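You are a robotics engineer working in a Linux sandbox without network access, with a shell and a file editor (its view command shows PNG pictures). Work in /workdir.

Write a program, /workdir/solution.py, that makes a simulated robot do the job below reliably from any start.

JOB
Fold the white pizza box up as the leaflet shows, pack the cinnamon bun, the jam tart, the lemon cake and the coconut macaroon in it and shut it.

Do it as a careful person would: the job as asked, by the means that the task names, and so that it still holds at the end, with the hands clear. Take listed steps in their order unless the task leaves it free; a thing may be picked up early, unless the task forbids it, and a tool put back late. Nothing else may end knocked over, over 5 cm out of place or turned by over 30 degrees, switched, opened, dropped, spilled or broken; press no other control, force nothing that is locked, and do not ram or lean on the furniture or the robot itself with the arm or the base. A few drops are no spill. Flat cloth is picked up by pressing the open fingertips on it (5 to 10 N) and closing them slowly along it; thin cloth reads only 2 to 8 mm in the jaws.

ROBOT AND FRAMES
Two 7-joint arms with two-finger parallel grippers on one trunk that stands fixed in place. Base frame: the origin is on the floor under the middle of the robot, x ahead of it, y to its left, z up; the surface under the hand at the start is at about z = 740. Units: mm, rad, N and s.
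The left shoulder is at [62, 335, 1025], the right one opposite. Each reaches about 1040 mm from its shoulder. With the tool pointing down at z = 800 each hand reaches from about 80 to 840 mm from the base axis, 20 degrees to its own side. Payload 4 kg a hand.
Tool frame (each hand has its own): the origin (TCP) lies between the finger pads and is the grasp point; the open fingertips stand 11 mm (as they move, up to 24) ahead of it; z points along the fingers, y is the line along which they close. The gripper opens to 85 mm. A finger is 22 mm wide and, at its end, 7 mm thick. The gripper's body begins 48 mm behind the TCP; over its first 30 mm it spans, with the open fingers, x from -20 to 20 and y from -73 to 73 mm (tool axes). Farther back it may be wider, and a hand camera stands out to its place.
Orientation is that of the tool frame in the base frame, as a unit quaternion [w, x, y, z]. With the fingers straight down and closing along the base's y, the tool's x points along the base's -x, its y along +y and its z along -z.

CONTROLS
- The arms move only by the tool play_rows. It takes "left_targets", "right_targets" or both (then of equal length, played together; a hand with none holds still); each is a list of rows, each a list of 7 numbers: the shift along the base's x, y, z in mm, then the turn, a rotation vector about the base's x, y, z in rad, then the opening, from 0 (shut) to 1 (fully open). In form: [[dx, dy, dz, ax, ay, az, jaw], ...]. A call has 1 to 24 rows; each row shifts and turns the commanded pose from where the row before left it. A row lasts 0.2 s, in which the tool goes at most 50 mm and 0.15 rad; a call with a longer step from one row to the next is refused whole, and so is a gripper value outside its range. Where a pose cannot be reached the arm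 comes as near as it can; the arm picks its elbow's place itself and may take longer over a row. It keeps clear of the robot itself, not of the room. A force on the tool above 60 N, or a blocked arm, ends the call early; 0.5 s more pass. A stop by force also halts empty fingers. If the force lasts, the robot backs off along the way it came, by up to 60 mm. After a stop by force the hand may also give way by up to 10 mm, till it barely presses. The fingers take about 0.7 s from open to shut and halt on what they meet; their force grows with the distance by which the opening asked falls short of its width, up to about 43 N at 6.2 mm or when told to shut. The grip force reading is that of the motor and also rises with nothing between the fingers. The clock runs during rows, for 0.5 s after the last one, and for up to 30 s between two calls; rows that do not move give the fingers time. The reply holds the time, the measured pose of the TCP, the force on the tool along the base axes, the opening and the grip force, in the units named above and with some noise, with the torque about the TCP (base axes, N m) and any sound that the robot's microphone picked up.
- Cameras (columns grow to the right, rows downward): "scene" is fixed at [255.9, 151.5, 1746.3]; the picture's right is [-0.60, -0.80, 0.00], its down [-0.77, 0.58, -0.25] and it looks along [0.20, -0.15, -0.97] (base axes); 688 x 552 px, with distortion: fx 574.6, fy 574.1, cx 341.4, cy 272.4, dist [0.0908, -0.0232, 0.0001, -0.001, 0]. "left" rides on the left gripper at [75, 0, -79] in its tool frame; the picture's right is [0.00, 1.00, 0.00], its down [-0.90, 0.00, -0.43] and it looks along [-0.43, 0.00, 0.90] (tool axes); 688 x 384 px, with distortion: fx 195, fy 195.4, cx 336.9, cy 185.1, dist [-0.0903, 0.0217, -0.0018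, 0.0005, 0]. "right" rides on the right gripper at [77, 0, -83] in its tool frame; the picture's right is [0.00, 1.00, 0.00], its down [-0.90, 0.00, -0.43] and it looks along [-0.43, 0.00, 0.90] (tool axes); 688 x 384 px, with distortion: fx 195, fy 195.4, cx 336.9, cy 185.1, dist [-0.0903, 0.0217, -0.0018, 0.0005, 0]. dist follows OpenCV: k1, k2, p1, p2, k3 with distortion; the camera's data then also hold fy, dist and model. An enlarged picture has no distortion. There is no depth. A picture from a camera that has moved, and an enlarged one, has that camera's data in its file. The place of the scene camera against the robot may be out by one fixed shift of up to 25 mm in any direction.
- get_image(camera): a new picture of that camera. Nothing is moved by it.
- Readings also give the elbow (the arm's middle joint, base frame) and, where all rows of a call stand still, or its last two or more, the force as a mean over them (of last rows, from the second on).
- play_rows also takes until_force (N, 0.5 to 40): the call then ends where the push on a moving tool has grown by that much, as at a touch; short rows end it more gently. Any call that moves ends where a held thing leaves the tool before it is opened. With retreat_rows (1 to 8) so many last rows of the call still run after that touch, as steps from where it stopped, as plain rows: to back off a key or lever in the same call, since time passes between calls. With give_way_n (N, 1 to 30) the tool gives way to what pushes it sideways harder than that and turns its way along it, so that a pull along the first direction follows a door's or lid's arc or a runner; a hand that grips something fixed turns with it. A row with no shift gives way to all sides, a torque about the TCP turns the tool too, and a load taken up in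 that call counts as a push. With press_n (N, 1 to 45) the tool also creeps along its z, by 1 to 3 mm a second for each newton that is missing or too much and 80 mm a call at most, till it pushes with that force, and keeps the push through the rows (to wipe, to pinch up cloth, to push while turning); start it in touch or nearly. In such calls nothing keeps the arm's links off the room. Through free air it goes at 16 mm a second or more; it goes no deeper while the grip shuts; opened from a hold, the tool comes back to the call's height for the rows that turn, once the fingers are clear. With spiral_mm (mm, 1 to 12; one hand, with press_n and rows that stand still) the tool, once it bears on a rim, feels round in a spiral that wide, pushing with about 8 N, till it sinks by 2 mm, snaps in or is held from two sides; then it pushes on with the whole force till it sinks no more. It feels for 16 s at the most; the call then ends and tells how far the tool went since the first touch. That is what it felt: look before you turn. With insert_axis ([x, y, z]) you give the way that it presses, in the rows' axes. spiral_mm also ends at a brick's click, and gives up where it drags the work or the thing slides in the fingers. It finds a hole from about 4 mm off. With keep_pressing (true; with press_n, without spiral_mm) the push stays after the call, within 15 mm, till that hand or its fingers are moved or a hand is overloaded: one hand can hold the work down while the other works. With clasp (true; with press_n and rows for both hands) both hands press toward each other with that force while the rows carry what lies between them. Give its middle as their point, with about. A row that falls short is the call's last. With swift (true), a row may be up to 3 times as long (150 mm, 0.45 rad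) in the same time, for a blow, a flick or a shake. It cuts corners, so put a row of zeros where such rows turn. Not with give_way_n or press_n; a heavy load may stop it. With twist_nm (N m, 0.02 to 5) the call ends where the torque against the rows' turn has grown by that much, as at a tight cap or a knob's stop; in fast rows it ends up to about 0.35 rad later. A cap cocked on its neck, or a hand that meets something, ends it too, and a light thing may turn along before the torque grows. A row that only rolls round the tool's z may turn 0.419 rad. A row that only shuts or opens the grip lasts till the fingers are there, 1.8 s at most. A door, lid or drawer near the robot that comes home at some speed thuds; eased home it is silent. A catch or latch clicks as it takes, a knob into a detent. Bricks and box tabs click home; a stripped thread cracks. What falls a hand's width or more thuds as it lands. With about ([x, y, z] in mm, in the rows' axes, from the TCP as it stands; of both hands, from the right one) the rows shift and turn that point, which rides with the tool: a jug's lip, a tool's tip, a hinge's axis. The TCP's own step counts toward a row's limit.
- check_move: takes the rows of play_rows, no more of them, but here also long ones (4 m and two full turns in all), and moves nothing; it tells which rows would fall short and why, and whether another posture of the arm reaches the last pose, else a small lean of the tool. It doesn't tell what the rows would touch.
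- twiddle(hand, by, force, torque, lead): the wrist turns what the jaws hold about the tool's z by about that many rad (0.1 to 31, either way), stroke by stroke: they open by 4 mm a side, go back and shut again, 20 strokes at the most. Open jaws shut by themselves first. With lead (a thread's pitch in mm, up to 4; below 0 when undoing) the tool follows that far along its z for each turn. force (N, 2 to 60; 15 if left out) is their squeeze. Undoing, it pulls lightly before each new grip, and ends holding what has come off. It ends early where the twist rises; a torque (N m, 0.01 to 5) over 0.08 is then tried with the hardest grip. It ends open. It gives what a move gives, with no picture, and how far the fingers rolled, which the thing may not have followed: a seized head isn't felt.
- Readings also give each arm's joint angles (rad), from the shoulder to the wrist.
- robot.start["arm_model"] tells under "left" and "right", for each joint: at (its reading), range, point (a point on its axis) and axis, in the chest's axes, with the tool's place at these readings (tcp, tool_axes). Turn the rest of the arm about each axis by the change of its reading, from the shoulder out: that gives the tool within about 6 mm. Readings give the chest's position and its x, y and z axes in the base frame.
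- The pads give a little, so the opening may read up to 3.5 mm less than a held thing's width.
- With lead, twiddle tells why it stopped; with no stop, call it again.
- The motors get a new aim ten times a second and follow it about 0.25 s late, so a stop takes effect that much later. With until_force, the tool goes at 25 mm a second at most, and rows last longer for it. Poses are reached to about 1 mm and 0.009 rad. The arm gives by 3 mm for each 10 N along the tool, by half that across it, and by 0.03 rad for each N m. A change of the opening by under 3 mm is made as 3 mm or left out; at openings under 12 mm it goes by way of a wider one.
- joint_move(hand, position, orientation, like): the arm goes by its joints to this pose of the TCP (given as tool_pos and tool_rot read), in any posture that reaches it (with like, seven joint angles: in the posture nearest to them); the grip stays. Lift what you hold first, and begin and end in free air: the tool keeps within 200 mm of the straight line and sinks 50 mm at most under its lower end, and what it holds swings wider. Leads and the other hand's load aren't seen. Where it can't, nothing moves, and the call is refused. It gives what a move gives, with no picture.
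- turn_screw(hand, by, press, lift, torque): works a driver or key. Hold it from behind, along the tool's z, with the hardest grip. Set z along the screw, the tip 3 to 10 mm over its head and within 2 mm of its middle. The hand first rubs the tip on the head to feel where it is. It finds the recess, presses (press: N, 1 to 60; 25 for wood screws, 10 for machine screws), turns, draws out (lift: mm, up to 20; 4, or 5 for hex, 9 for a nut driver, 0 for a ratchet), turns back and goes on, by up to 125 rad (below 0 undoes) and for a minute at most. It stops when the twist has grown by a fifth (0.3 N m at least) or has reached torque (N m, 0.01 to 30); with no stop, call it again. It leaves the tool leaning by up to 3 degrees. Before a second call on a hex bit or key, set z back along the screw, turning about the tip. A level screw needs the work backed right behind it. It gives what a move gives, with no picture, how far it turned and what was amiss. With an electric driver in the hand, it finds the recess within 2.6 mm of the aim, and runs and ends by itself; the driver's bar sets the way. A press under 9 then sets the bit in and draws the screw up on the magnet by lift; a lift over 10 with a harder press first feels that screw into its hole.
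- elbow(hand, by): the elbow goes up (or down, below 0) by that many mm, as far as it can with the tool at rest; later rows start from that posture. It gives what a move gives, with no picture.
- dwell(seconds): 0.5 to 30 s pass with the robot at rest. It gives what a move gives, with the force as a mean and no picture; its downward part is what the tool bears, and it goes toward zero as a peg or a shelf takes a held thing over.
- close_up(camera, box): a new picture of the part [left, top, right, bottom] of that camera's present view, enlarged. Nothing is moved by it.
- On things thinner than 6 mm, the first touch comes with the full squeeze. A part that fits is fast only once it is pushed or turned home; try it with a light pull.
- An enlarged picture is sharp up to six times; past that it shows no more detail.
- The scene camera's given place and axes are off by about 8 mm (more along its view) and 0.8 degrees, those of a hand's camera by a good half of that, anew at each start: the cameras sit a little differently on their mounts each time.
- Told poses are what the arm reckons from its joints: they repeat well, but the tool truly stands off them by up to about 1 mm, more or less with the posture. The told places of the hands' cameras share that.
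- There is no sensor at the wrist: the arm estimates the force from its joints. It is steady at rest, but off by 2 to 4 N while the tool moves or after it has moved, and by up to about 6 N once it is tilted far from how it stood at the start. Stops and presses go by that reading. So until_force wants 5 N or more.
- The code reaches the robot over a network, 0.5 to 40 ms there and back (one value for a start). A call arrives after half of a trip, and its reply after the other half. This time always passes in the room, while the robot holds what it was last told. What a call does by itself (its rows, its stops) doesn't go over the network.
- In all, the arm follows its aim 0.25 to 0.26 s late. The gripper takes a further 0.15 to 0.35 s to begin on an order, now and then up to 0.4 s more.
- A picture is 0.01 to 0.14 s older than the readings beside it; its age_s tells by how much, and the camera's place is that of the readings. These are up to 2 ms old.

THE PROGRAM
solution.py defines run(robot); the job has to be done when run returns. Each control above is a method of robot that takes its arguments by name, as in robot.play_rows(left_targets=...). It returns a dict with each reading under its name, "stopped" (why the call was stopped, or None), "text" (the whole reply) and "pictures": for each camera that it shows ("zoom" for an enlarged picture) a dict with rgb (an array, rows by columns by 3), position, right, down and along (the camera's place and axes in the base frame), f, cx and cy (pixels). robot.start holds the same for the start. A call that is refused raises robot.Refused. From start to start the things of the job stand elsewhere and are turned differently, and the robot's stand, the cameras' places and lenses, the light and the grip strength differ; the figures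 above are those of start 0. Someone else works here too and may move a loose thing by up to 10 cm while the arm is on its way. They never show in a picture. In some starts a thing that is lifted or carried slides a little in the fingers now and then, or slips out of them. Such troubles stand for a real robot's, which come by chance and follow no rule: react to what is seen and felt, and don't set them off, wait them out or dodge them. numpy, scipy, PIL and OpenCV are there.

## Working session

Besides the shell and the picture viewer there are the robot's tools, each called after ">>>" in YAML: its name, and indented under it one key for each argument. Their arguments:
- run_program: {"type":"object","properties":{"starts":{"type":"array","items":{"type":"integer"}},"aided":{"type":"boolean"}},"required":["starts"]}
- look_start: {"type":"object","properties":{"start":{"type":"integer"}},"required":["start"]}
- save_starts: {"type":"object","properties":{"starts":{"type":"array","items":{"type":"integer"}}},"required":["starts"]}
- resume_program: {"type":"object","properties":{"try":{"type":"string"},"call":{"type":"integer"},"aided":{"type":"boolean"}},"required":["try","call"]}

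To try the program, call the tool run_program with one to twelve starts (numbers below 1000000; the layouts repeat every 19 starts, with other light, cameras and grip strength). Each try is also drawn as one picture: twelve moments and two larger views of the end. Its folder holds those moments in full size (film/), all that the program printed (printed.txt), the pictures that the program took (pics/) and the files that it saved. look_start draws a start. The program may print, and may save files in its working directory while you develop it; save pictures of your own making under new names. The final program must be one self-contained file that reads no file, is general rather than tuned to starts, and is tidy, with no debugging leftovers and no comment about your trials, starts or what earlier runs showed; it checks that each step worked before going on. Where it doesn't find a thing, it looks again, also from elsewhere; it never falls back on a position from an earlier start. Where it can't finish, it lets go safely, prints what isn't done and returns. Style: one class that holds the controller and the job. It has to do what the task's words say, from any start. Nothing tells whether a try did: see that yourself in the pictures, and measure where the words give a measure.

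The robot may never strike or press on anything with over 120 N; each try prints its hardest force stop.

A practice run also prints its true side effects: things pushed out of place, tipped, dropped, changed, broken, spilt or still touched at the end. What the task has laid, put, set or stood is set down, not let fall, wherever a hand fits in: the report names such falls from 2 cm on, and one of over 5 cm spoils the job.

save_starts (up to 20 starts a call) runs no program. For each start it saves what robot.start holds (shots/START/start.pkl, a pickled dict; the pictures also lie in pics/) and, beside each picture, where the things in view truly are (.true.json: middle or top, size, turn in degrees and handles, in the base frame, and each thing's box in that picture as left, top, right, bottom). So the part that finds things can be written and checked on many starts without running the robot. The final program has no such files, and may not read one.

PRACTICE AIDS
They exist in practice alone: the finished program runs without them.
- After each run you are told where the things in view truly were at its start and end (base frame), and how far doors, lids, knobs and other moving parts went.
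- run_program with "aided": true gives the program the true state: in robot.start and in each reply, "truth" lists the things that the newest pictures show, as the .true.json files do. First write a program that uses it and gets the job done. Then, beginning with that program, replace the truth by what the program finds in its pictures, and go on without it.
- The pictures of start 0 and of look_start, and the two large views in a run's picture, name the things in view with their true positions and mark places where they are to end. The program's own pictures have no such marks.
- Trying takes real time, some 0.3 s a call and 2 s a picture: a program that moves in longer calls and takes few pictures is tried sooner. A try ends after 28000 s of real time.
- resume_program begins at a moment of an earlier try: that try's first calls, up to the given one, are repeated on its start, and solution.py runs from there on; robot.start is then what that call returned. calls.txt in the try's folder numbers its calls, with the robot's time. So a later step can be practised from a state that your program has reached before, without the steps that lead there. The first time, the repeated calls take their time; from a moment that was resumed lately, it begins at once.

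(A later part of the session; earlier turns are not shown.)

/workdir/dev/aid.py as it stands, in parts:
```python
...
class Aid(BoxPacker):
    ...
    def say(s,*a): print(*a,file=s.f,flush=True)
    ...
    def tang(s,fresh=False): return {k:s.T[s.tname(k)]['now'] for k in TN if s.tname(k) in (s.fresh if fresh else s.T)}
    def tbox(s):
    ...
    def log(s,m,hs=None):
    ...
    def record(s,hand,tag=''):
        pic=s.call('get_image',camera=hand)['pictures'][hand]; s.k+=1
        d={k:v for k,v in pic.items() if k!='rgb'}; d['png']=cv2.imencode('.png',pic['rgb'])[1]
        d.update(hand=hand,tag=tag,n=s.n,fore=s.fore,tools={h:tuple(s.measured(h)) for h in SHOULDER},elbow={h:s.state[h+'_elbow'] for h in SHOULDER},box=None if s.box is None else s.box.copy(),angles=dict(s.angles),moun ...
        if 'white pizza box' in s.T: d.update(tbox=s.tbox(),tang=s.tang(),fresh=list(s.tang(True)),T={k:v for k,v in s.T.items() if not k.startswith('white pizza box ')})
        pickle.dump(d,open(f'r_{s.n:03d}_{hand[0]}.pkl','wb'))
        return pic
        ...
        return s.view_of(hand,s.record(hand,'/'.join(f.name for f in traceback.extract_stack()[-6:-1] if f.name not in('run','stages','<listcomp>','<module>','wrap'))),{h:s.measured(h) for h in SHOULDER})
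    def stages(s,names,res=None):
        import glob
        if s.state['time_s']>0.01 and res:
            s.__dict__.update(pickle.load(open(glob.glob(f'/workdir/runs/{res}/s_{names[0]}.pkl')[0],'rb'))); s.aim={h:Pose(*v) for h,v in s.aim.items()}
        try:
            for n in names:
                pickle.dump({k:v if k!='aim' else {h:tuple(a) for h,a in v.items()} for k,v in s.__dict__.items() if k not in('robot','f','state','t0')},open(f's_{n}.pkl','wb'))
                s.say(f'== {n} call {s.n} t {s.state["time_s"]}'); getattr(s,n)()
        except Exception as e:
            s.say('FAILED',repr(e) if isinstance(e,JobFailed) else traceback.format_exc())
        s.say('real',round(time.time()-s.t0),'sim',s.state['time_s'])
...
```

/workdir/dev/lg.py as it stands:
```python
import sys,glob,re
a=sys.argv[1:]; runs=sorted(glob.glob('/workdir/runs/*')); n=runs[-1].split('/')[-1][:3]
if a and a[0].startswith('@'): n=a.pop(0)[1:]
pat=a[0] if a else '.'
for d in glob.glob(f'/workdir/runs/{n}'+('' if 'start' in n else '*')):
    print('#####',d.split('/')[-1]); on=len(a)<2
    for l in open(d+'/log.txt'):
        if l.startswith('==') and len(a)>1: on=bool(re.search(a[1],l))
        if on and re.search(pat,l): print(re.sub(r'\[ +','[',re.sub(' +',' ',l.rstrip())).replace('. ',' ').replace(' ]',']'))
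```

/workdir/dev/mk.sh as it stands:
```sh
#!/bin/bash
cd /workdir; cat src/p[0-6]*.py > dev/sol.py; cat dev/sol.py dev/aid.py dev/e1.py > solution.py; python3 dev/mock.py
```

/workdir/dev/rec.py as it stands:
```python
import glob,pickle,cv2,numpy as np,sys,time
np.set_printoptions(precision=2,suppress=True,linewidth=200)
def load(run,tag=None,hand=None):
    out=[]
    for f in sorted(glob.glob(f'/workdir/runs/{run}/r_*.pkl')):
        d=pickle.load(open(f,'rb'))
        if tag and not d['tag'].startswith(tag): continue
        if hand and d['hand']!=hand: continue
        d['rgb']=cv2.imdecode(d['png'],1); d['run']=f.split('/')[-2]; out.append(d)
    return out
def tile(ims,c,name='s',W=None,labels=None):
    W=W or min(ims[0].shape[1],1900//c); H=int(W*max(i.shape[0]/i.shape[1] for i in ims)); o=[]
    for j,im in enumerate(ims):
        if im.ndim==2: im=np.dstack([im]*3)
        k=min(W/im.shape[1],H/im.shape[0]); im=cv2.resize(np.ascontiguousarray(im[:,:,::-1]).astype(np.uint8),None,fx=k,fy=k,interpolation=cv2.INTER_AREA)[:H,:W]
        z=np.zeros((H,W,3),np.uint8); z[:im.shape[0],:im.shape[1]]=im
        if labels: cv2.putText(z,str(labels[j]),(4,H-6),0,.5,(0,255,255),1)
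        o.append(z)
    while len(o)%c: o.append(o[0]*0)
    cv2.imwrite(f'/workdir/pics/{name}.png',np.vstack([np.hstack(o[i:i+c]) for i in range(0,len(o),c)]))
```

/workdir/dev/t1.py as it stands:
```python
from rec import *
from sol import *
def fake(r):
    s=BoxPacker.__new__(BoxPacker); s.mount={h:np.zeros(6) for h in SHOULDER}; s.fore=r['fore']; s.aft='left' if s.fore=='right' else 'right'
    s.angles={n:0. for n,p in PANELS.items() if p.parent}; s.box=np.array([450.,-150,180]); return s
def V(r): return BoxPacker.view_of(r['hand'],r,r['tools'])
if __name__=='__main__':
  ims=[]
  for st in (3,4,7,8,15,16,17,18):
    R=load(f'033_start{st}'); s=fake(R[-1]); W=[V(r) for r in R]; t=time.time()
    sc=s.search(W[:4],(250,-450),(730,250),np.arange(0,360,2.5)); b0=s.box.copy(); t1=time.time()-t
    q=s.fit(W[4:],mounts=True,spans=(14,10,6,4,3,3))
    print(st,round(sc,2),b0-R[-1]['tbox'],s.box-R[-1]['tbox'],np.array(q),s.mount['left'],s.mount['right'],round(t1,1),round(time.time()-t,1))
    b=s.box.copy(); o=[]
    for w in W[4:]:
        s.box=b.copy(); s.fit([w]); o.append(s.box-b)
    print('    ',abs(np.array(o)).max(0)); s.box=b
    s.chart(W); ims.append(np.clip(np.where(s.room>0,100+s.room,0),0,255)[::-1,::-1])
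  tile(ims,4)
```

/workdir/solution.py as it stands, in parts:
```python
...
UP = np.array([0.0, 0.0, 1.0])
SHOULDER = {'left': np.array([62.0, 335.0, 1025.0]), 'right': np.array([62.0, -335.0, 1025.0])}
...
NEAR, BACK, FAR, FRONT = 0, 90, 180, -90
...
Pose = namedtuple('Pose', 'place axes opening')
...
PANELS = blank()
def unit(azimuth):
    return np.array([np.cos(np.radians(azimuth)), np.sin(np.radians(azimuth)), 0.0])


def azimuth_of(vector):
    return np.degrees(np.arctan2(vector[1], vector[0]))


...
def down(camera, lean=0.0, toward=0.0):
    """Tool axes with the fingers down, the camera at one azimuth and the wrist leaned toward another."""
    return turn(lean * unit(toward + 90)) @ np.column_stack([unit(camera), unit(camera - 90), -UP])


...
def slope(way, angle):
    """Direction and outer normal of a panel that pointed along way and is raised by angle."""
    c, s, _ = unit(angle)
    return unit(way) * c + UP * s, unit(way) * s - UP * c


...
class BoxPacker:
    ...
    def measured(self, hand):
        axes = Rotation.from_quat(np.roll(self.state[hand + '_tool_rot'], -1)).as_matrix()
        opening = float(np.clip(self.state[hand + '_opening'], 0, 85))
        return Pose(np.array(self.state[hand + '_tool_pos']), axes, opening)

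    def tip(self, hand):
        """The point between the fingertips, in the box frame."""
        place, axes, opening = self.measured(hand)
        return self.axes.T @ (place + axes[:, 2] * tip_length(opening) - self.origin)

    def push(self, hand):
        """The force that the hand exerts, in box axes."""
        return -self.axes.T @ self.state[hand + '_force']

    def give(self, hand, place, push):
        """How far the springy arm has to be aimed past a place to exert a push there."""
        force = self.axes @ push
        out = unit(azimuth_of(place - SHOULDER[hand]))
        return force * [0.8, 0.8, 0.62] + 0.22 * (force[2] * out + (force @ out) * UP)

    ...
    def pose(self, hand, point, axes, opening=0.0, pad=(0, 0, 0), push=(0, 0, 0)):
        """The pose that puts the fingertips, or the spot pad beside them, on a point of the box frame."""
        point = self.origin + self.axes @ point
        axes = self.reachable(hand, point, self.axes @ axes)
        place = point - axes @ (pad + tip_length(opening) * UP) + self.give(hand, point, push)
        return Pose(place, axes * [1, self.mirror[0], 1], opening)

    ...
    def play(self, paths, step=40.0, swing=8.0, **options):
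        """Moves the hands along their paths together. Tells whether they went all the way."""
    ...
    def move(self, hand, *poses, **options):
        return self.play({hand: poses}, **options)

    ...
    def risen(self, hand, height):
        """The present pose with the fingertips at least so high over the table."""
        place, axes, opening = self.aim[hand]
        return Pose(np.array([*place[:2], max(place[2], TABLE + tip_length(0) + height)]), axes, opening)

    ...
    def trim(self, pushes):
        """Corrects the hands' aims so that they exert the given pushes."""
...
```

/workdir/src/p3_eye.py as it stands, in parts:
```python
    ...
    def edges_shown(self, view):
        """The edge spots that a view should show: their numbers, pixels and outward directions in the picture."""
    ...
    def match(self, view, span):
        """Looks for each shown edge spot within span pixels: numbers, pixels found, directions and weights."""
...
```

```bash
cd /workdir; python3 - <<'E'
s=open('dev/aid.py').read()
s=s.replace("        pickle.dump(d,open(f'r_","        d['self']=s.snapshot(('room',))\n        pickle.dump(d,open(f'r_")
s=s.replace("    def stages(","""    def snapshot(s,skip=()):
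        return {k:v if k!='aim' else {h:tuple(a) for h,a in v.items()} for k,v in s.__dict__.items() if k not in('robot','f','state','t0')+skip}
    def restore(s,run,n):
        import glob
        s.__dict__.update(pickle.load(open(f'/workdir/runs/{run}/s_fold_sides.pkl','rb')))
        d=pickle.load(open(glob.glob(f'/workdir/runs/{run}/r_{n:03d}_*.pkl')[0],'rb'))
        if 'self' in d: s.__dict__.update(d['self']); s.aim={h:Pose(*v) for h,v in s.aim.items()}
        else: s.box=d['tbox']; s.angles.update(d['tang']); s.n=n; s.aim={h:s.measured(h)._replace(opening=0.) for h in SHOULDER}
    def stages(""")
s=s.replace("pickle.dump({k:v if k!='aim' else {h:tuple(a) for h,a in v.items()} for k,v in s.__dict__.items() if k not in('robot','f','state','t0')},open(f's_{n}.pkl','wb'))","pickle.dump(s.snapshot(),open(f's_{n}.pkl','wb'))")
open('dev/aid.py','w').write(s)
E
cat > dev/e1.py <<'E'
class Ex(Truth):
    def lift(self, hand, name, y, top, force, roll, lean0, st):
        panel = PANELS[name]
        out = unit(panel.way)
        sideways = panel.way in (NEAR, FAR)
        hinge = np.array([panel.hinge[0], y if sideways else panel.hinge[1], 0])
        axes = down(BACK if sideways else FAR, lean0, panel.way)
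        pad = np.array([0, -5.5 * np.sign(axes[:, 1] @ out), 0])
        def at(radius, height, push=(0, 0, 0)):
            return self.pose(hand, hinge + radius * out + height * UP, axes, pad=pad, push=push)
        self.say('--',force,roll,lean0,st, self.axes.T@at(50,0).axes[:,2]*57)
        self.move(hand, self.risen(hand, 60), at(panel.length + 7, 60), at(panel.length + 7, 8))
        self.move(hand, at(panel.length + 7, 0, -4 * UP), at(panel.length, 0, -4 * UP),
                  at(panel.length, 0, -4 * UP - 0.6 * force * out), step=4)
        for _ in range(2):
            self.trim({hand: -force * out - 3 * UP, self.holder: force / 2 * out - 33 * UP})
        self.log('push')
        reached, trace = 0.0, ''; last=0
        for _ in range(20):
            contact = self.tip(hand) + axes @ pad - hinge
            angle = azimuth_of((contact @ out, contact[2]))
            along, under = slope(panel.way, angle)
            pressure = -self.push(hand) @ along
            trace += f' |{angle:.1f}/{self.tang()[name]:.1f} r{contact @ along:.1f} N{pressure:.0f} T{-self.push(hand) @ under:.0f}'
            if pressure < 0.3 * force: break
            reached = angle
            if angle > top: break
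            step = self.give(hand, self.aim[hand].place, 0.7 * (pressure - force) * along)
            step -= self.axes @ under * st
            self.move(hand, self.aim[hand]._replace(place=self.aim[hand].place + step), step=3.1)
        self.say(trace)
        self.play({hand: [at(contact @ out, contact[2]), at(panel.length + 14, contact[2])]}, step=15)
        self.log('rel',[])
        self.box=self.tbox()
def run(robot):
    s=Ex(robot); s.restore('035_start18',82); s.holder='right'; a=s.aim['right']; s.aim['right']=a._replace(place=a.place+s.give('right',a.place,-28*UP))
    n=('side',1)
    try:
        s.lift('left',n,0,12,16,0,0,2)
        s.lift('left',n,0,12,21,0,0,2)
        s.lift('left',n,0,12,16,0,-8,2)
        s.lift('left',n,0,12,16,0,5,2)
    except Exception: s.say(traceback.format_exc())
E
cat src/p[0-6]*.py dev/aid.py dev/e1.py > solution.py
```

```text
(no output)
```

>>> resume_program:
  try: "035_start18"
  call: 82
  aided: true

```text
start 18: the program ran to its end; ended at 178 s after 42 calls; force stops 0; side effects: cake box is still touched; picture: runs/036_start18/film.png
truly, at the start (base frame, mm): white pizza box middle [382.0, -202.0, 741.0], turned 11.0 degrees; cinnamon bun middle [509.0, 250.0, 759.0], turned 133.0 degrees; white pizza box inside top [382.0, -201.0, 743.0], turned 11.0 degrees; jam tart middle [452.0, 312.0, 759.0], turned -147.0 degrees; lemon cake middle [448.0, 193.0, 760.0], turned -67.0 degrees; coconut macaroon middle [390.0, 254.0, 761.0], turned 13.0 degrees; small cake board middle [450.0, 252.0, 744.0], turned -47.0 degrees; white pizza box right back ear middle [461.0, -79.0, 741.0], turned to 0.0 degrees (shut 90.0, open 0.0); white pizza box back wall middle [362.0, -98.0, 741.0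], turned to -0.0 degrees (shut 90.0, open 0.0); white pizza box right lid wing middle [431.0, 22.0, 741.0], turned to 0.0 degrees (shut 90.0, open 0.0); white pizza box right side middle [481.0, -183.0, 741.0], turned to -0.0 degrees (shut 90.0, open 0.0); white pizza box lid middle [342.0, 1.0, 741.0], turned to 0.0 degrees (shut 90.0, open 0.0); white pizza box left back ear middle [263.0, -118.0, 741.0], turned to 0.0 degrees (shut 90.0, open 0.0); white pizza box left lid wing middle [252.0, -13.0, 741.0], turned to 0.0 degrees (shut 90.0, open 0.0); white pizza box lid flap middle [323.0, 96.0, 741.0], turned to 0.0 degrees (shut 90.0, open 0.0); pizza box leaflet middle [757.0, -156.0, 873.0], turned -78.0 degrees
truly, at the end (base frame, mm): white pizza box middle [387.0, -202.0, 741.0], turned 10.0 degrees; cinnamon bun middle [509.0, 250.0, 759.0], turned 133.0 degrees; white pizza box inside top [386.0, -200.0, 743.0], turned 10.0 degrees; jam tart middle [452.0, 312.0, 759.0], turned -147.0 degrees; lemon cake middle [448.0, 193.0, 760.0], turned -67.0 degrees; coconut macaroon middle [390.0, 254.0, 761.0], turned 13.0 degrees; white pizza box left side middle [287.0, -219.0, 741.0], turned to -0.0 degrees (shut 90.0, open 0.0); white pizza box front wall middle [405.0, -306.0, 742.0], turned to 0.0 degrees (shut 90.0, open 0.0); white pizza box right side middle [462.0, -189.0, 766.0], turned to 89.8 degrees (shut 90.0, open 0.0); white pizza box wall top middle [410.0, -334.0, 742.0], turned to -0.0 degrees (shut 90.0, open 0.0); white pizza box right front ear middle [492.0, -290.0, 766.0], turned to -25.3 degrees (shut 90.0, open 0.0); white pizza box left back ear middle [269.0, -115.0, 742.0], turned to 0.0 degrees (shut 90.0, open 0.0); white pizza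 box left front ear middle [305.0, -325.0, 742.0], turned to 0.0 degrees (shut 90.0, open 0.0); white pizza box inner wall middle [414.0, -361.0, 742.0], turned to -0.0 degrees (shut 90.0, open 0.0); white pizza box back wall middle [369.0, -97.0, 741.0], turned to 0.0 degrees (shut 90.0, open 0.0); white pizza box right back ear middle [456.0, -85.0, 766.0], turned to -25.4 degrees (shut 90.0, open 0.0)
truly, parts that move: white pizza box right back ear turns from 90 (shut) to 0 (open) degrees: 0 at the start, -56.2 to 0 on the way, -25.4 at the end; white pizza box back wall turns from 90 (shut) to 0 (open) degrees: -0 at the start, -0.1 to -0 on the way, 0 at the end; white pizza box right lid wing turns from 90 (shut) to 0 (open) degrees: 0 at the start, 0 to 0 on the way, 0 at the end; white pizza box right side turns from 90 (shut) to 0 (open) degrees: -0 at the start, -0 to 154.2 on the way, 89.8 at the end; white pizza box lid turns from 90 (shut) to 0 (open) degrees: 0 at the start, 0 to 0 on the way, 0 at the end; white pizza box left back ear turns from 90 (shut) to 0 (open) degrees: 0 at the start, 0 to 0 on the way, 0 at the end; white pizza box left lid wing turns from 90 (shut) to 0 (open) degrees: 0 at the start, 0 to 0 on the way, 0 at the end; white pizza box lid flap turns from 90 (shut) to 0 (open) degrees: 0 at the start, 0 to 0 on the way, 0 at the end
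```

```bash
cd /workdir; python3 dev/lg.py
```

```text
##### 036_start18
-- 16 0 0 2 [0 0 -57.]
86 push l[131.5 1.6 -0.2] P[-15 0 -4] r[2 -30.9 6.1] P[9 -4 -38] box(0.0,0.0,0.0) fS90 fFE-25 fBE-25
 |-0.2/-0.0 r49.5 N15 T-4 |-0.1/0.0 r49.3 N16 T-1 |1.2/1.4 r49.1 N16 T2 |3.3/3.5 r48.9 N16 T3 |5.7/6.2 r48.8 N15 T4 |8.1/8.4 r48.8 N15 T4 |9.8/10.2 r48.8 N16 T5 |12.3/12.3 r48.6 N16 T6
94 rel box(-0.4,-0.2,-0.2)
-- 21 0 0 2 [0 0 -57.]
98 push l[131 1.4 -0.1] P[-20 0 -2] r[2.2 -30.8 6.1] P[13 -2 -34] box(-0.0,-0.0,-0.1)
 |-0.1/0.0 r49.0 N20 T-2 |-0.1/0.0 r48.9 N21 T-1 |1.0/1.2 r48.8 N21 T1 |3.6/3.8 r48.9 N19 T3 |6.6/6.7 r48.8 N19 T4 |8.4/8.4 r48.4 N20 T5 |10.7/10.6 r48.0 N20 T6 |12.8/12.8 r48.0 N20 T6
106 rel box(-0.6,0.1,-0.5)
-- 16 0 -8 2 [7.9 -0 -56.4]
110 push l[131.3 1.5 0.6] P[-16 0 -3] r[2.4 -31.1 6.1] P[9 -2 -33] box(0.2,0.1,-0.1)
 |-0.2/-0.0 r49.4 N16 T-3 |-0.2/0.0 r49.4 N16 T-1 |1.4/1.6 r49.6 N15 T2 |3.6/3.8 r49.3 N16 T3 |5.9/6.2 r49.2 N16 T3 |8.4/8.6 r49.0 N15 T4 |10.4/10.7 r49.0 N15 T5 |13.1/13.4 r48.8 N16 T6
118 rel box(-0.3,-0.2,-0.3)
-- 16 0 5 2 [-5 -0 -56.8]
122 push l[107.1 1.9 3] P[-5 -2 -5] r[2.5 -30.9 6.1] P[8 0 -34] box(0.2,0.0,0.0)
 |7.8/-0.0 r25.3 N5 T-4 |11.5/-0.0 r18.8 N3 T0
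124 rel box(0.2,0.0,0.0)
```

```bash
cd /workdir; python3 - <<'E'
s=open('dev/e1.py').read()
a=s.index("        s.lift('left'"); b=s.index("    except Exception")
s=s[:a]+"""        s.lift('left',n,0,11,16,0,0,3.5)
        s.lift('left',n,0,11,20,0,0,3.5)
        s.lift('left',n,0,11,16,0,-10,3.5)
        s.lift('left',n,0,11,13,0,-10,3.5)
        s.lift('left',n,0,11,13,0,-5,3.5)
        s.lift('left',n,0,11,13,0,-15,3.5)
        s.lift('left',n,0,11,13,0,0,2)
        s.lift('left',n,0,11,10,0,-10,2)
        s.lift('left',n,0,60,18,0,-10,3)
"""+s[b:]
open('dev/e1.py','w').write(s)
E
cat src/p[0-6]*.py dev/aid.py dev/e1.py > solution.py
```

```text
(no output)
```

>>> resume_program:
  try: "035_start18"
  call: 82
  aided: true

```text
start 18: the program ran to its end; ended at 230 s after 88 calls; force stops 0; side effects: cake box is still touched; picture: runs/037_start18/film.png
truly, at the start (base frame, mm): white pizza box middle [382.0, -202.0, 741.0], turned 11.0 degrees; cinnamon bun middle [509.0, 250.0, 759.0], turned 133.0 degrees; white pizza box inside top [382.0, -201.0, 743.0], turned 11.0 degrees; jam tart middle [452.0, 312.0, 759.0], turned -147.0 degrees; lemon cake middle [448.0, 193.0, 760.0], turned -67.0 degrees; coconut macaroon middle [390.0, 254.0, 761.0], turned 13.0 degrees; small cake board middle [450.0, 252.0, 744.0], turned -47.0 degrees; white pizza box right back ear middle [461.0, -79.0, 741.0], turned to 0.0 degrees (shut 90.0, open 0.0); white pizza box back wall middle [362.0, -98.0, 741.0], turned to -0.0 degrees (shut 90.0, open 0.0); white pizza box right lid wing middle [431.0, 22.0, 741.0], turned to 0.0 degrees (shut 90.0, open 0.0); white pizza box right side middle [481.0, -183.0, 741.0], turned to -0.0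 degrees (shut 90.0, open 0.0); white pizza box lid middle [342.0, 1.0, 741.0], turned to 0.0 degrees (shut 90.0, open 0.0); white pizza box left back ear middle [263.0, -118.0, 741.0], turned to 0.0 degrees (shut 90.0, open 0.0); white pizza box left lid wing middle [252.0, -13.0, 741.0], turned to 0.0 degrees (shut 90.0, open 0.0); white pizza box lid flap middle [323.0, 96.0, 741.0], turned to 0.0 degrees (shut 90.0, open 0.0); pizza box leaflet middle [757.0, -156.0, 873.0], turned -78.0 degrees
truly, at the end (base frame, mm): white pizza box middle [388.0, -201.0, 741.0], turned 9.0 degrees; cinnamon bun middle [509.0, 250.0, 759.0], turned 133.0 degrees; white pizza box inside top [388.0, -199.0, 743.0], turned 9.0 degrees; jam tart middle [452.0, 312.0, 759.0], turned -147.0 degrees; lemon cake middle [448.0, 193.0, 760.0], turned -67.0 degrees; coconut macaroon middle [390.0, 254.0, 761.0], turned 13.0 degrees; white pizza box left side middle [288.0, -216.0, 742.0], turned to 0.1 degrees (shut 90.0, open 0.0); white pizza box front wall middle [404.0, -306.0, 742.0], turned to 0.0 degrees (shut 90.0, open 0.0); white pizza box right side middle [463.0, -189.0, 766.0], turned to 89.8 degrees (shut 90.0, open 0.0); white pizza box wall top middle [408.0, -333.0, 742.0], turned to -0.0 degrees (shut 90.0, open 0.0); white pizza box right front ear middle [492.0, -291.0, 766.0], turned to -25.3 degrees (shut 90.0, open 0.0); white pizza box left back ear middle [272.0, -111.0, 742.0], turned to 0.0 degrees (shut 90.0, open 0.0); white pizza box left front ear middle [304.0, -322.0, 742.0], turned to 0.0 degrees (shut 90.0, open 0.0); white pizza box inner wall middle [412.0, -361.0, 742.0], turned to -0.0 degrees (shut 90.0, open 0.0); white pizza box back wall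 middle [372.0, -96.0, 741.0], turned to 0.0 degrees (shut 90.0, open 0.0); white pizza box right back ear middle [460.0, -85.0, 766.0], turned to -25.3 degrees (shut 90.0, open 0.0)
truly, parts that move: white pizza box right back ear turns from 90 (shut) to 0 (open) degrees: 0 at the start, -25.4 to 0 on the way, -25.3 at the end; white pizza box back wall turns from 90 (shut) to 0 (open) degrees: -0 at the start, -0 to -0 on the way, 0 at the end; white pizza box right lid wing turns from 90 (shut) to 0 (open) degrees: 0 at the start, 0 to 0 on the way, 0 at the end; white pizza box right side turns from 90 (shut) to 0 (open) degrees: -0 at the start, -0 to 89.8 on the way, 89.8 at the end; white pizza box lid turns from 90 (shut) to 0 (open) degrees: 0 at the start, 0 to 0 on the way, -0 at the end; white pizza box left back ear turns from 90 (shut) to 0 (open) degrees: 0 at the start, 0 to 0 on the way, 0 at the end; white pizza box left lid wing turns from 90 (shut) to 0 (open) degrees: 0 at the start, 0 to 0 on the way, 0 at the end; white pizza box lid flap turns from 90 (shut) to 0 (open) degrees: 0 at the start, 0 to 0 on the way, 0 at the end
```

```bash
cd /workdir; python3 dev/lg.py '\||--|rel'
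```

```text
##### 037_start18
-- 16 0 0 3.5 [0 0 -57.]
 |-0.1/-0.0 r49.2 N15 T-1 |0.6/0.8 r49.0 N16 T2 |4.4/4.9 r49.0 N15 T4 |8.0/8.0 r48.9 N15 T5 |19.7/-0.0 r36.5 N1 T2
91 rel box(-0.4,-0.1,-0.2)
-- 20 0 0 3.5 [0 0 -57.]
 |-0.1/0.0 r49.4 N20 T-2 |1.9/2.4 r49.0 N20 T1 |5.8/6.2 r49.3 N19 T2 |10.1/10.6 r49.2 N18 T3 |13.6/14.3 r48.9 N17 T5
100 rel box(-0.0,-0.0,-0.0)
-- 16 0 -10 3.5 [9.9 -0 -56.1]
 |0.1/-0.0 r49.9 N15 T-3 |0.8/0.8 r49.7 N16 T1 |5.3/5.6 r49.8 N16 T2 |9.2/9.3 r49.5 N15 T4 |22.7/0.0 r32.7 N2 T1
109 rel box(0.1,0.1,-0.1)
-- 13 0 -10 3.5 [9.9 -0 -56.1]
 |0.1/0.0 r50.3 N13 T-2 |1.6/1.8 r49.9 N12 T1 |5.9/5.9 r49.9 N12 T3 |9.9/9.7 r49.5 N14 T4 |18.7/-0.0 r39.1 N2 T-1
118 rel box(-0.1,-0.0,-0.3)
-- 13 0 -5 3.5 [5 -0 -56.8]
 |-0.3/-0.0 r49.9 N12 T-3 |1.2/1.4 r49.2 N13 T1 |4.8/5.4 r49.1 N12 T3 |8.6/9.1 r49.1 N11 T4 |12.8/13.1 r48.8 N12 T6
127 rel box(-0.5,0.2,-0.3)
-- 13 0 -15 3.5 [14.8 -0 -55.1]
 |-0.1/-0.0 r50.1 N12 T-4 |2.6/2.7 r49.7 N12 T1 |7.0/7.2 r49.3 N11 T1 |10.7/10.5 r49.2 N12 T2 |20.7/0.0 r37.1 N-0 T0
136 rel box(-0.2,0.1,-0.2)
-- 13 0 0 2 [0 0 -57.]
 |-0.0/-0.0 r49.5 N13 T-3 |-0.0/0.0 r49.4 N13 T-0 |0.9/1.1 r49.5 N12 T2 |2.7/2.9 r49.5 N12 T3 |5.1/5.6 r49.0 N12 T3 |7.2/7.4 r49.1 N12 T4 |9.8/10.1 r48.6 N12 T5 |11.1/11.3 r48.4 N12 T6
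148 rel box(-0.3,0.1,-0.4)
-- 10 0 -10 2 [9.9 -0 -56.1]
 |-0.1/-0.0 r50.5 N10 T-3 |-0.1/0.0 r50.2 N10 T-0 |1.4/1.6 r50.2 N10 T2 |3.6/3.9 r50.2 N9 T2 |6.0/6.3 r49.8 N9 T3 |8.0/8.4 r50.2 N9 T3 |9.5/10.0 r49.9 N10 T4 |12.6/13.1 r49.8 N10 T5
160 rel box(-0.3,-0.0,-0.0)
-- 18 0 -10 3 [9.9 -0 -56.1]
 |-0.1/-0.0 r49.3 N18 T-3 |1.1/1.3 r48.9 N17 T-0 |4.7/4.9 r48.8 N16 T1 |8.0/8.2 r48.4 N17 T2 |11.7/11.8 r48.4 N17 T4 |28.4/0.1 r28.6 N-0 T-0
170 rel box(-0.4,0.2,-0.5)
```

```bash
cd /workdir; python3 - <<'E'
s=open('dev/e1.py').read()
a=s.index("        s.lift('left'"); b=s.index("    except Exception")
s=s[:a]+"""        for N,l,st in((16,0,1.5),(11,-10,2),(21,0,2),(25,0,3.5),(16,-20,2)):
            if s.tang()[n]<3: s.lift('left',n,0,40,N,0,l,st)
"""+s[b:]
s=s.replace("range(20)","range(30)")
open('dev/e1.py','w').write(s)
E
cat src/p[0-6]*.py dev/aid.py dev/e1.py > solution.py
```

```text
(no output)
```

>>> resume_program:
  try: "035_start18"
  call: 82
  aided: true

```text
start 18: the program ran to its end; ended at 169 s after 39 calls; force stops 0; side effects: cake box is still touched; picture: runs/038_start18/film.png
truly, at the start (base frame, mm): white pizza box middle [382.0, -202.0, 741.0], turned 11.0 degrees; cinnamon bun middle [509.0, 250.0, 759.0], turned 133.0 degrees; white pizza box inside top [382.0, -201.0, 743.0], turned 11.0 degrees; jam tart middle [452.0, 312.0, 759.0], turned -147.0 degrees; lemon cake middle [448.0, 193.0, 760.0], turned -67.0 degrees; coconut macaroon middle [390.0, 254.0, 761.0], turned 13.0 degrees; small cake board middle [450.0, 252.0, 744.0], turned -47.0 degrees; white pizza box right back ear middle [461.0, -79.0, 741.0], turned to 0.0 degrees (shut 90.0, open 0.0); white pizza box back wall middle [362.0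, -98.0, 741.0], turned to -0.0 degrees (shut 90.0, open 0.0); white pizza box right lid wing middle [431.0, 22.0, 741.0], turned to 0.0 degrees (shut 90.0, open 0.0); white pizza box right side middle [481.0, -183.0, 741.0], turned to -0.0 degrees (shut 90.0, open 0.0); white pizza box lid middle [342.0, 1.0, 741.0], turned to 0.0 degrees (shut 90.0, open 0.0); white pizza box left back ear middle [263.0, -118.0, 741.0], turned to 0.0 degrees (shut 90.0, open 0.0); white pizza box left lid wing middle [252.0, -13.0, 741.0], turned to 0.0 degrees (shut 90.0, open 0.0); white pizza box lid flap middle [323.0, 96.0, 741.0], turned to 0.0 degrees (shut 90.0, open 0.0); pizza box leaflet middle [757.0, -156.0, 873.0], turned -78.0 degrees
truly, at the end (base frame, mm): white pizza box middle [386.0, -202.0, 741.0], turned 10.0 degrees; cinnamon bun middle [509.0, 250.0, 759.0], turned 133.0 degrees; white pizza box inside top [386.0, -200.0, 743.0], turned 10.0 degrees; jam tart middle [452.0, 312.0, 759.0], turned -147.0 degrees; lemon cake middle [448.0, 193.0, 760.0], turned -67.0 degrees; coconut macaroon middle [390.0, 254.0, 761.0], turned 13.0 degrees; white pizza box left side middle [288.0, -220.0, 748.0], turned to 16.4 degrees (shut 90.0, open 0.0); white pizza box front wall middle [405.0, -306.0, 742.0], turned to 0.0 degrees (shut 90.0, open 0.0); white pizza box right side middle [461.0, -188.0, 766.0], turned to 89.8 degrees (shut 90.0, open 0.0); white pizza box wall top middle [410.0, -334.0, 742.0], turned to -0.0 degrees (shut 90.0, open 0.0); white pizza box right front ear middle [492.0, -289.0, 766.0], turned to -25.3 degrees (shut 90.0, open 0.0); white pizza box left front ear middle [307.0, -325.0, 748.0], turned to 0.0 degrees (shut 90.0, open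 0.0); white pizza box left back ear middle [269.0, -116.0, 748.0], turned to 0.0 degrees (shut 90.0, open 0.0); white pizza box inner wall middle [415.0, -361.0, 742.0], turned to -0.0 degrees (shut 90.0, open 0.0); white pizza box back wall middle [367.0, -97.0, 741.0], turned to 0.0 degrees (shut 90.0, open 0.0); white pizza box right back ear middle [455.0, -85.0, 766.0], turned to -25.4 degrees (shut 90.0, open 0.0)
truly, parts that move: white pizza box right back ear turns from 90 (shut) to 0 (open) degrees: 0 at the start, -25.4 to 0 on the way, -25.4 at the end; white pizza box back wall turns from 90 (shut) to 0 (open) degrees: -0 at the start, -0 to -0 on the way, 0 at the end; white pizza box right lid wing turns from 90 (shut) to 0 (open) degrees: 0 at the start, 0 to 0 on the way, 0 at the end; white pizza box right side turns from 90 (shut) to 0 (open) degrees: -0 at the start, -0 to 89.8 on the way, 89.8 at the end; white pizza box lid turns from 90 (shut) to 0 (open) degrees: 0 at the start, 0 to 0 on the way, -0 at the end; white pizza box left back ear turns from 90 (shut) to 0 (open) degrees: 0 at the start, 0 to 0 on the way, 0 at the end; white pizza box left lid wing turns from 90 (shut) to 0 (open) degrees: 0 at the start, 0 to 0 on the way, 0 at the end; white pizza box lid flap turns from 90 (shut) to 0 (open) degrees: 0 at the start, 0 to 0 on the way, 0 at the end
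```

```bash
cd /workdir; python3 dev/lg.py '\||--|rel'
```

```text
##### 038_start18
-- 16 0 0 1.5 [0 0 -57.]
 |-0.2/-0.0 r49.1 N16 T-3 |-0.2/-0.0 r49.1 N16 T-2 |0.3/0.5 r49.0 N16 T1 |2.2/2.3 r48.9 N15 T3 |3.7/4.1 r48.9 N15 T3 |5.4/5.5 r49.0 N16 T4 |6.9/7.1 r48.8 N15 T4 |8.3/8.6 r49.0 N16 T5 |9.6/10.1 r48.9 N16 T5 |12.0/12.1 r48.6 N16 T6 |12.6/12.4 r48.4 N16 T6 |22.1/0.0 r37.8 N1 T2
98 rel box(-0.4,-0.1,-0.2)
-- 11 0 -10 2 [9.9 -0 -56.1]
 |-0.2/0.0 r51.0 N11 T-3 |0.2/0.3 r50.9 N11 T-1 |3.2/3.7 r51.0 N10 T1 |5.2/5.4 r50.7 N11 T2 |7.1/7.4 r50.7 N10 T3 |9.4/10.0 r50.5 N10 T3 |11.7/11.9 r50.4 N10 T4 |13.3/13.3 r50.4 N10 T5 |14.9/14.8 r50.0 N10 T6 |18.1/18.3 r50.0 N11 T6 |20.5/20.4 r50.1 N10 T6 |23.2/23.1 r49.8 N11 T6 |26.3/26.2 r49.6 N11 T7 |28.5/28.6 r49.6 N11 T7 |30.9/30.8 r49.5 N11 T7 |33.8/34.1 r49.8 N11 T7 |36.6/36.8 r49.7 N10 T7 |39.3/39.5 r49.7 N10 T7 |42.1/42.4 r49.2 N11 T7
121 rel box(-0.1,0.1,-0.3) nS16
```

```bash
cd /workdir; python3 - <<'E'
s=open('dev/e1.py').read()
a=s.index("        for N,l,st in"); b=s.index("    except Exception")
s=s[:a]+"""        for N,c,l,st in((16,90,0,2),(11,90,0,2.5),(16,100,0,2.5),(20,180,0,2.5),(16,180,0,2.5),(11,180,0,2.5),(7,180,0,2.5),(16,90,0,2)):
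            s.lift('left',n,0,14.5,N,c,l,st)
"""+s[b:]
s=s.replace("down(BACK if sideways else FAR, lean0","down(roll, lean0").replace("        def at(radius","        if roll==180: pad=np.array([-11*np.sign(axes[:,0]@out),0,0])\n        def at(radius")
s=s.replace("T{-self.push(hand) @ under:.0f}'","T{-self.push(hand) @ under:.0f} w{self.state[hand+\"_opening\"]}/{self.state[hand+\"_finger_force\"]:.0f}'")
open('dev/e1.py','w').write(s)
E
cat src/p[0-6]*.py dev/aid.py dev/e1.py > solution.py
```

```text
(no output)
```

>>> resume_program:
  try: "035_start18"
  call: 82
  aided: true

```text
start 18: the program ran to its end; ended at 231 s after 97 calls; force stops 0; side effects: cake box is still touched; picture: runs/039_start18/film.png
truly, at the start (base frame, mm): white pizza box middle [382.0, -202.0, 741.0], turned 11.0 degrees; cinnamon bun middle [509.0, 250.0, 759.0], turned 133.0 degrees; white pizza box inside top [382.0, -201.0, 743.0], turned 11.0 degrees; jam tart middle [452.0, 312.0, 759.0], turned -147.0 degrees; lemon cake middle [448.0, 193.0, 760.0], turned -67.0 degrees; coconut macaroon middle [390.0, 254.0, 761.0], turned 13.0 degrees; small cake board middle [450.0, 252.0, 744.0], turned -47.0 degrees; white pizza box right back ear middle [461.0, -79.0, 741.0], turned to 0.0 degrees (shut 90.0, open 0.0); white pizza box back wall middle [362.0, -98.0, 741.0], turned to -0.0 degrees (shut 90.0, open 0.0); white pizza box right lid wing middle [431.0, 22.0, 741.0], turned to 0.0 degrees (shut 90.0, open 0.0); white pizza box right side middle [481.0, -183.0, 741.0], turned to -0.0 degrees (shut 90.0, open 0.0); white pizza box lid middle [342.0, 1.0, 741.0], turned to 0.0 degrees (shut 90.0, open 0.0); white pizza box left back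 ear middle [263.0, -118.0, 741.0], turned to 0.0 degrees (shut 90.0, open 0.0); white pizza box left lid wing middle [252.0, -13.0, 741.0], turned to 0.0 degrees (shut 90.0, open 0.0); white pizza box lid flap middle [323.0, 96.0, 741.0], turned to 0.0 degrees (shut 90.0, open 0.0); pizza box leaflet middle [757.0, -156.0, 873.0], turned -78.0 degrees
truly, at the end (base frame, mm): white pizza box middle [387.0, -201.0, 741.0], turned 9.0 degrees; cinnamon bun middle [509.0, 250.0, 759.0], turned 133.0 degrees; white pizza box inside top [387.0, -199.0, 743.0], turned 9.0 degrees; jam tart middle [452.0, 312.0, 759.0], turned -147.0 degrees; lemon cake middle [448.0, 193.0, 760.0], turned -67.0 degrees; coconut macaroon middle [390.0, 254.0, 761.0], turned 13.0 degrees; white pizza box left side middle [287.0, -217.0, 744.0], turned to 5.1 degrees (shut 90.0, open 0.0); white pizza box front wall middle [404.0, -306.0, 742.0], turned to 0.0 degrees (shut 90.0, open 0.0); white pizza box right side middle [463.0, -189.0, 766.0], turned to 89.8 degrees (shut 90.0, open 0.0); white pizza box wall top middle [409.0, -333.0, 742.0], turned to -0.0 degrees (shut 90.0, open 0.0); white pizza box right front ear middle [492.0, -290.0, 766.0], turned to -25.3 degrees (shut 90.0, open 0.0); white pizza box left back ear middle [271.0, -113.0, 744.0], turned to 0.0 degrees (shut 90.0, open 0.0); white pizza box left front ear middle [305.0, -323.0, 744.0], turned to 0.0 degrees (shut 90.0, open 0.0); white pizza box inner wall middle [413.0, -361.0, 742.0], turned to -0.0 degrees (shut 90.0, open 0.0); white pizza box back wall middle [370.0, -96.0, 741.0], turned to 0.0 degrees (shut 90.0, open 0.0); white pizza box right back ear middle [458.0, -85.0, 766.0], turned to -25.3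 degrees (shut 90.0, open 0.0)
truly, parts that move: white pizza box right back ear turns from 90 (shut) to 0 (open) degrees: 0 at the start, -25.4 to 0 on the way, -25.3 at the end; white pizza box back wall turns from 90 (shut) to 0 (open) degrees: -0 at the start, -0 to -0 on the way, 0 at the end; white pizza box right lid wing turns from 90 (shut) to 0 (open) degrees: 0 at the start, 0 to 0 on the way, 0 at the end; white pizza box right side turns from 90 (shut) to 0 (open) degrees: -0 at the start, -0 to 89.8 on the way, 89.8 at the end; white pizza box lid turns from 90 (shut) to 0 (open) degrees: 0 at the start, 0 to 0 on the way, -0 at the end; white pizza box left back ear turns from 90 (shut) to 0 (open) degrees: 0 at the start, 0 to 0 on the way, 0 at the end; white pizza box left lid wing turns from 90 (shut) to 0 (open) degrees: 0 at the start, 0 to 0 on the way, 0 at the end; white pizza box lid flap turns from 90 (shut) to 0 (open) degrees: 0 at the start, 0 to 0 on the way, 0 at the end
```

```bash
cd /workdir; python3 dev/lg.py '\||--|rel|!'
```

```text
##### 039_start18
-- 16 90 0 2 [0 0 -57.]
 |-0.1/-0.0 r49.2 N16 T-3 w0.0/33 |-0.0/0.0 r49.2 N16 T1 w0.0/33 |0.9/1.2 r49.3 N15 T2 w0.0/33 |3.4/3.4 r49.0 N15 T3 w0.0/32 |5.1/5.4 r48.9 N16 T4 w0.0/33 |7.4/7.7 r48.9 N16 T4 w0.0/33 |9.3/9.6 r48.8 N16 T5 w0.0/33 |12.0/11.6 r48.9 N15 T5 w0.0/33 |21.6/0.0 r38.1 N3 T0 w0.0/33
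95 rel box(-0.4,-0.3,-0.2)
-- 11 90 0 2.5 [0 0 -57.]
 |0.1/-0.0 r50.6 N11 T-3 w0.0/33 |0.1/0.0 r50.4 N11 T0 w0.0/33 |1.7/1.9 r50.3 N10 T2 w0.0/33 |4.9/5.3 r50.0 N10 T4 w0.0/33 |7.5/7.8 r50.0 N10 T5 w0.0/33 |9.6/10.2 r49.8 N10 T6 w0.0/32 |12.4/12.7 r49.6 N10 T7 w0.0/33 |15.2/15.3 r49.7 N11 T7 w0.0/33
107 rel box(-0.0,0.1,-0.1)
-- 16 100 0 2.5 [0 0 -57.]
 |-0.1/-0.0 r49.7 N16 T-2 w0.0/33 |0.4/0.8 r49.3 N16 T0 w0.0/33 |3.6/3.6 r49.3 N16 T2 w0.0/33 |6.0/6.3 r49.3 N15 T3 w0.0/33 |9.0/8.9 r49.0 N15 T6 w0.0/33 |10.9/11.0 r48.9 N15 T5 w0.0/33 |19.6/0.2 r36.9 N3 T1 w0.0/33
118 rel box(-0.1,0.1,-0.4)
-- 20 180 0 2.5 [0 0 -57.]
 |0.2/0.0 r48.7 N20 T-5 w0.0/31 |0.3/0.1 r48.7 N19 T0 w0.0/30 |2.8/2.8 r48.5 N19 T2 w0.0/31 |4.8/4.8 r48.4 N19 T3 w0.0/31 |8.4/8.4 r48.5 N19 T4 w0.0/31 |11.8/11.7 r48.5 N20 T4 w0.0/31 |14.3/14.0 r48.3 N20 T6 w0.0/31 |17.3/17.1 r48.0 N19 T7 w0.0/31
130 rel box(-0.6,0.2,-0.3) nS2
-- 16 180 0 2.5 [0 0 -57.]
 |-0.1/1.8 r48.9 N16 T-2 w0.0/31 |0.6/2.5 r48.9 N15 T1 w0.0/31 |3.2/5.1 r48.8 N15 T2 w0.0/31 |6.1/8.1 r48.8 N14 T3 w0.0/31 |9.0/10.8 r48.8 N16 T3 w0.0/30 |11.8/13.7 r48.7 N15 T4 w0.0/31 |14.9/16.8 r48.7 N16 T5 w0.0/31
141 rel box(-0.0,-0.0,-0.2)
-- 11 180 0 2.5 [0 0 -57.]
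 |-0.4/2.2 r49.0 N10 T-3 w0.0/31 |0.6/3.1 r49.0 N11 T1 w0.0/31 |2.8/5.0 r48.9 N11 T2 w0.0/31 |5.4/7.9 r48.8 N10 T4 w0.0/31 |8.2/10.2 r48.9 N10 T5 w0.0/31 |10.2/12.5 r48.9 N10 T6 w0.0/30 |12.9/15.2 r48.8 N10 T6 w0.0/31 |15.9/17.9 r48.7 N11 T7 w0.0/31
153 rel box(0.1,0.0,-0.1)
-- 7 180 0 2.5 [0 0 -57.]
 |-0.1/3.0 r48.9 N8 T-3 w0.0/31 |-0.4/3.0 r49.2 N6 T0 w0.0/31 |2.1/5.2 r48.7 N6 T2 w0.0/30 |4.7/7.7 r48.8 N6 T2 w0.0/31 |6.9/10.0 r48.7 N7 T4 w0.0/32 |9.9/12.9 r48.6 N7 T5 w0.0/30 |12.1/14.8 r48.6 N7 T6 w0.0/31 |14.4/16.9 r48.5 N6 T6 w0.0/31 |17.8/20.1 r48.6 N7 T6 w0.0/31
166 rel box(0.1,0.0,-0.2) nS4
-- 16 90 0 2 [0 0 -57.]
 |-0.1/4.0 r54.9 N16 T-3 w0.0/33 |0.9/5.2 r54.7 N16 T-2 w0.0/33 |3.1/7.6 r54.6 N15 T0 w0.0/32 |4.9/9.8 r54.2 N16 T1 w0.0/32 |7.1/12.0 r53.8 N16 T2 w0.0/32 |9.8/15.0 r53.7 N16 T3 w0.0/33 |12.7/18.1 r53.3 N16 T4 w0.0/33 |14.4/20.0 r53.0 N16 T4 w0.0/32 |16.6/22.6 r52.5 N16 T3 w0.0/33
179 rel box(-0.6,0.2,-0.3)
```

```bash
cd /workdir; ls shots; python3 - <<'E'
import json,glob
for st in range(19):
    T={}
    for f in glob.glob(f'shots/{st}/pics/*.true.json'):
        for t in json.load(open(f))['things']: T[t['name']]=t
    print(st,[(k.replace('white pizza ','').replace('pizza box ',''),[int(v) for v in t['centre'][:2]],int(t['yaw']))+((t.get('size'),) if st==0 else ()) for k,t in T.items() if not k.startswith('white pizza box ') and k not in('cinnamon bun','jam tart','lemon cake','coconut macaroon')])
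E
cat dev/t2.py
```

```text
0
1
10
11
12
13
14
15
16
17
18
2
3
4
5
6
7
8
9
0 [('box', [530, -80], 164, [153.0, 163.0, 3.0])]
1 [('box', [404, -196], -173), ('small cake board', [544, 79], -172)]
2 [('box', [507, -249], -168), ('small cake board', [489, 166], 165), ('leaflet', [779, -236], -96)]
3 [('box', [499, -278], 177), ('leaflet', [730, -207], -94), ('small cake board', [446, 164], 67)]
4 [('box', [498, -174], -167), ('small cake board', [567, 147], -55)]
5 [('box', [417, -92], 160), ('small cake board', [408, 333], -152)]
6 [('box', [588, -57], 166), ('small cake board', [533, 295], -167)]
7 [('box', [369, -206], -146), ('small cake board', [369, 153], 82), ('leaflet', [729, -183], -93)]
8 [('box', [619, -272], 158), ('small cake board', [527, 85], -132)]
9 [('box', [399, -257], 161), ('small cake board', [423, 98], -111), ('leaflet', [739, -200], -97)]
10 [('box', [452, -223], -167), ('leaflet', [764, -247], -89), ('small cake board', [419, 129], 126)]
11 [('box', [561, -197], -146)]
12 [('box', [518, -2], -166), ('small cake board', [621, 281], 69)]
13 [('box', [550, -164], -172), ('small cake board', [426, 227], 154)]
14 [('box', [611, -271], -155), ('small cake board', [508, 114], 15)]
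15 [('box', [619, -294], -160), ('small cake board', [491, 31], -90)]
from t1 import *
ims=[]
for st in (3,4,7,8,15,16,17,18):
    R=load(f'033_start{st}'); s=fake(R[-1]); W=[V(r) for r in R]; s.box=R[-1]['tbox'].copy()
    s.fit(W[4:],mounts=True,spans=(14,10,6,4,3,3)); s.chart(W); im=np.dstack([np.clip(np.where(s.room>0,100+s.room,0),0,255)]*3).astype(np.uint8)
    def draw(c,skip=()):
        for n,p in PANELS.items():
            if n in skip or n[0] in skip: continue
            P=(np.c_[p.outline,np.zeros(len(p.outline))]@s.axes.T+s.origin)[:,:2]; cv2.polylines(im,[((P-CHART_LOW)/4)[:,::-1].astype(np.int32)],True,c)
    draw((0,0,255)); b0=s.box; t=time.time()
    s.box=b1=s.best_place([(1,*s.side_needs(1 if st in(7,16,17,18) else -1)),(1,*s.tray_needs()),(.1,*s.lid_needs())]); draw((255,0,0))
    s.box=s.best_place([(1,*s.lid_needs())]); draw((0,150,0),('front','top','inner','side','front ear','back ear'))
    print(st,b0.round(),b1.round(),s.box.round(),time.time()-t); ims.append(im[::-1,::-1][:,70:])
tile(ims,4,W=470)Traceback (most recent call last):
  File "<stdin>", line 6, in <module>
KeyError: 'yaw'
```

View /workdir/runs/035_start3/film.png

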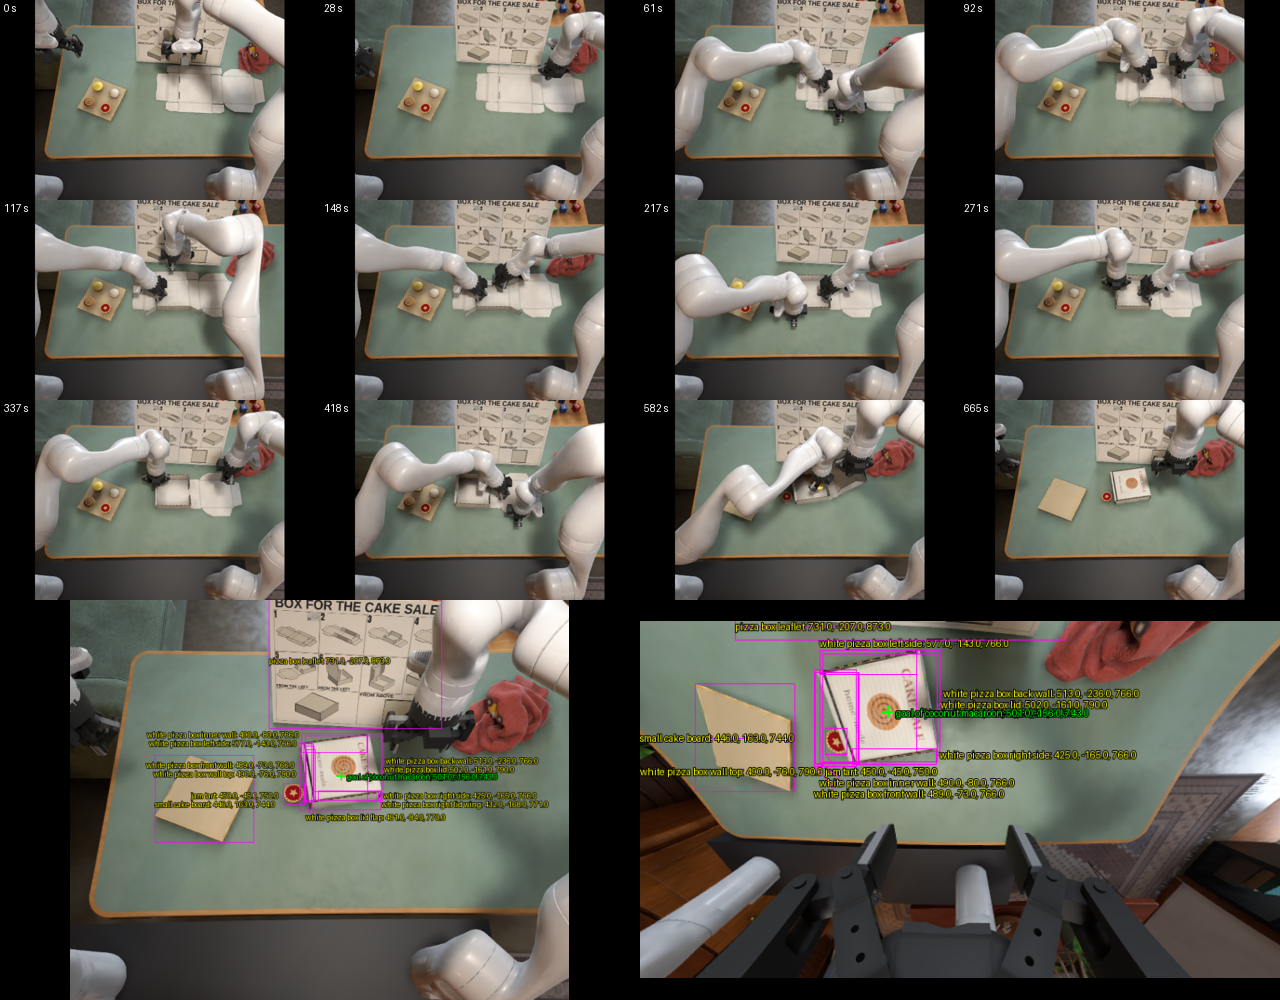

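```bash
cd /workdir/dev; cat > t3.py <<'E'
from t1 import *
def truth(r):
    s=fake(r); s.mount={h:v.copy() for h,v in r['mount'].items()}; s.box=r['tbox'].copy(); s.angles.update(r['angles']); s.angles.update(r['tang']); return s
def overlay(s,v,k=1,span=3):
    im=cv2.resize(v['rgb'],None,fx=k,fy=k).astype(np.uint8).copy()
    n,px,ac=s.edges_shown(v); _,found,_,w=s.match(v,span)
    for p,f,q in zip(px,found,w): cv2.circle(im,tuple(((p+.5)*k-.5).round().astype(int)),1,(0,0,255) if q>.5 and np.linalg.norm(p-f)<1.5 else (255,0,0),-1)
    return im
if __name__=='__main__':
    R=load(sys.argv[1],'look'); R=R[int(sys.argv[2]):int(sys.argv[3])]
    tile([overlay(truth(r),V(r))[:,70:620] for r in R],4,labels=[f"{r['n']} {r['tag'][5:]}" for r in R]); print(len(load(sys.argv[1],'look')))
E
python3 t3.py 035_start3 2 22; python3 - <<'E'
import pickle
for st in range(19):
    s=pickle.load(open(f'/workdir/shots/{st}/start.pkl','rb')); print([round(v) for v in s['left_tool_pos']+s['right_tool_pos']],end=' ')
E
```

```text
44
[563, 409, 1019, 458, -43, 984] [518, 163, 990, 488, -240, 1045] [495, 224, 1063, 506, -200, 1031] [493, 229, 1047, 512, -183, 998] [421, 184, 1080, 482, -251, 1075] [487, 492, 1044, 376, 16, 997] [466, 432, 1024, 533, -108, 1025] [492, 229, 992, 490, -235, 1072] [452, 85, 1070, 514, -358, 1009] [535, 97, 1025, 491, -234, 1021] [511, 182, 1022, 520, -158, 974] [440, 132, 1057, 539, -322, 1001] [571, 452, 983, 373, -51, 1071] [512, 362, 975, 512, -185, 1012] [427, 172, 1064, 473, -268, 1056] [536, 93, 1002, 505, -372, 1040] [424, 177, 1073, 499, -335, 983] [561, 501, 990, 453, -77, 1031] [472, 414, 1029, 454, -74, 1076] 
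```

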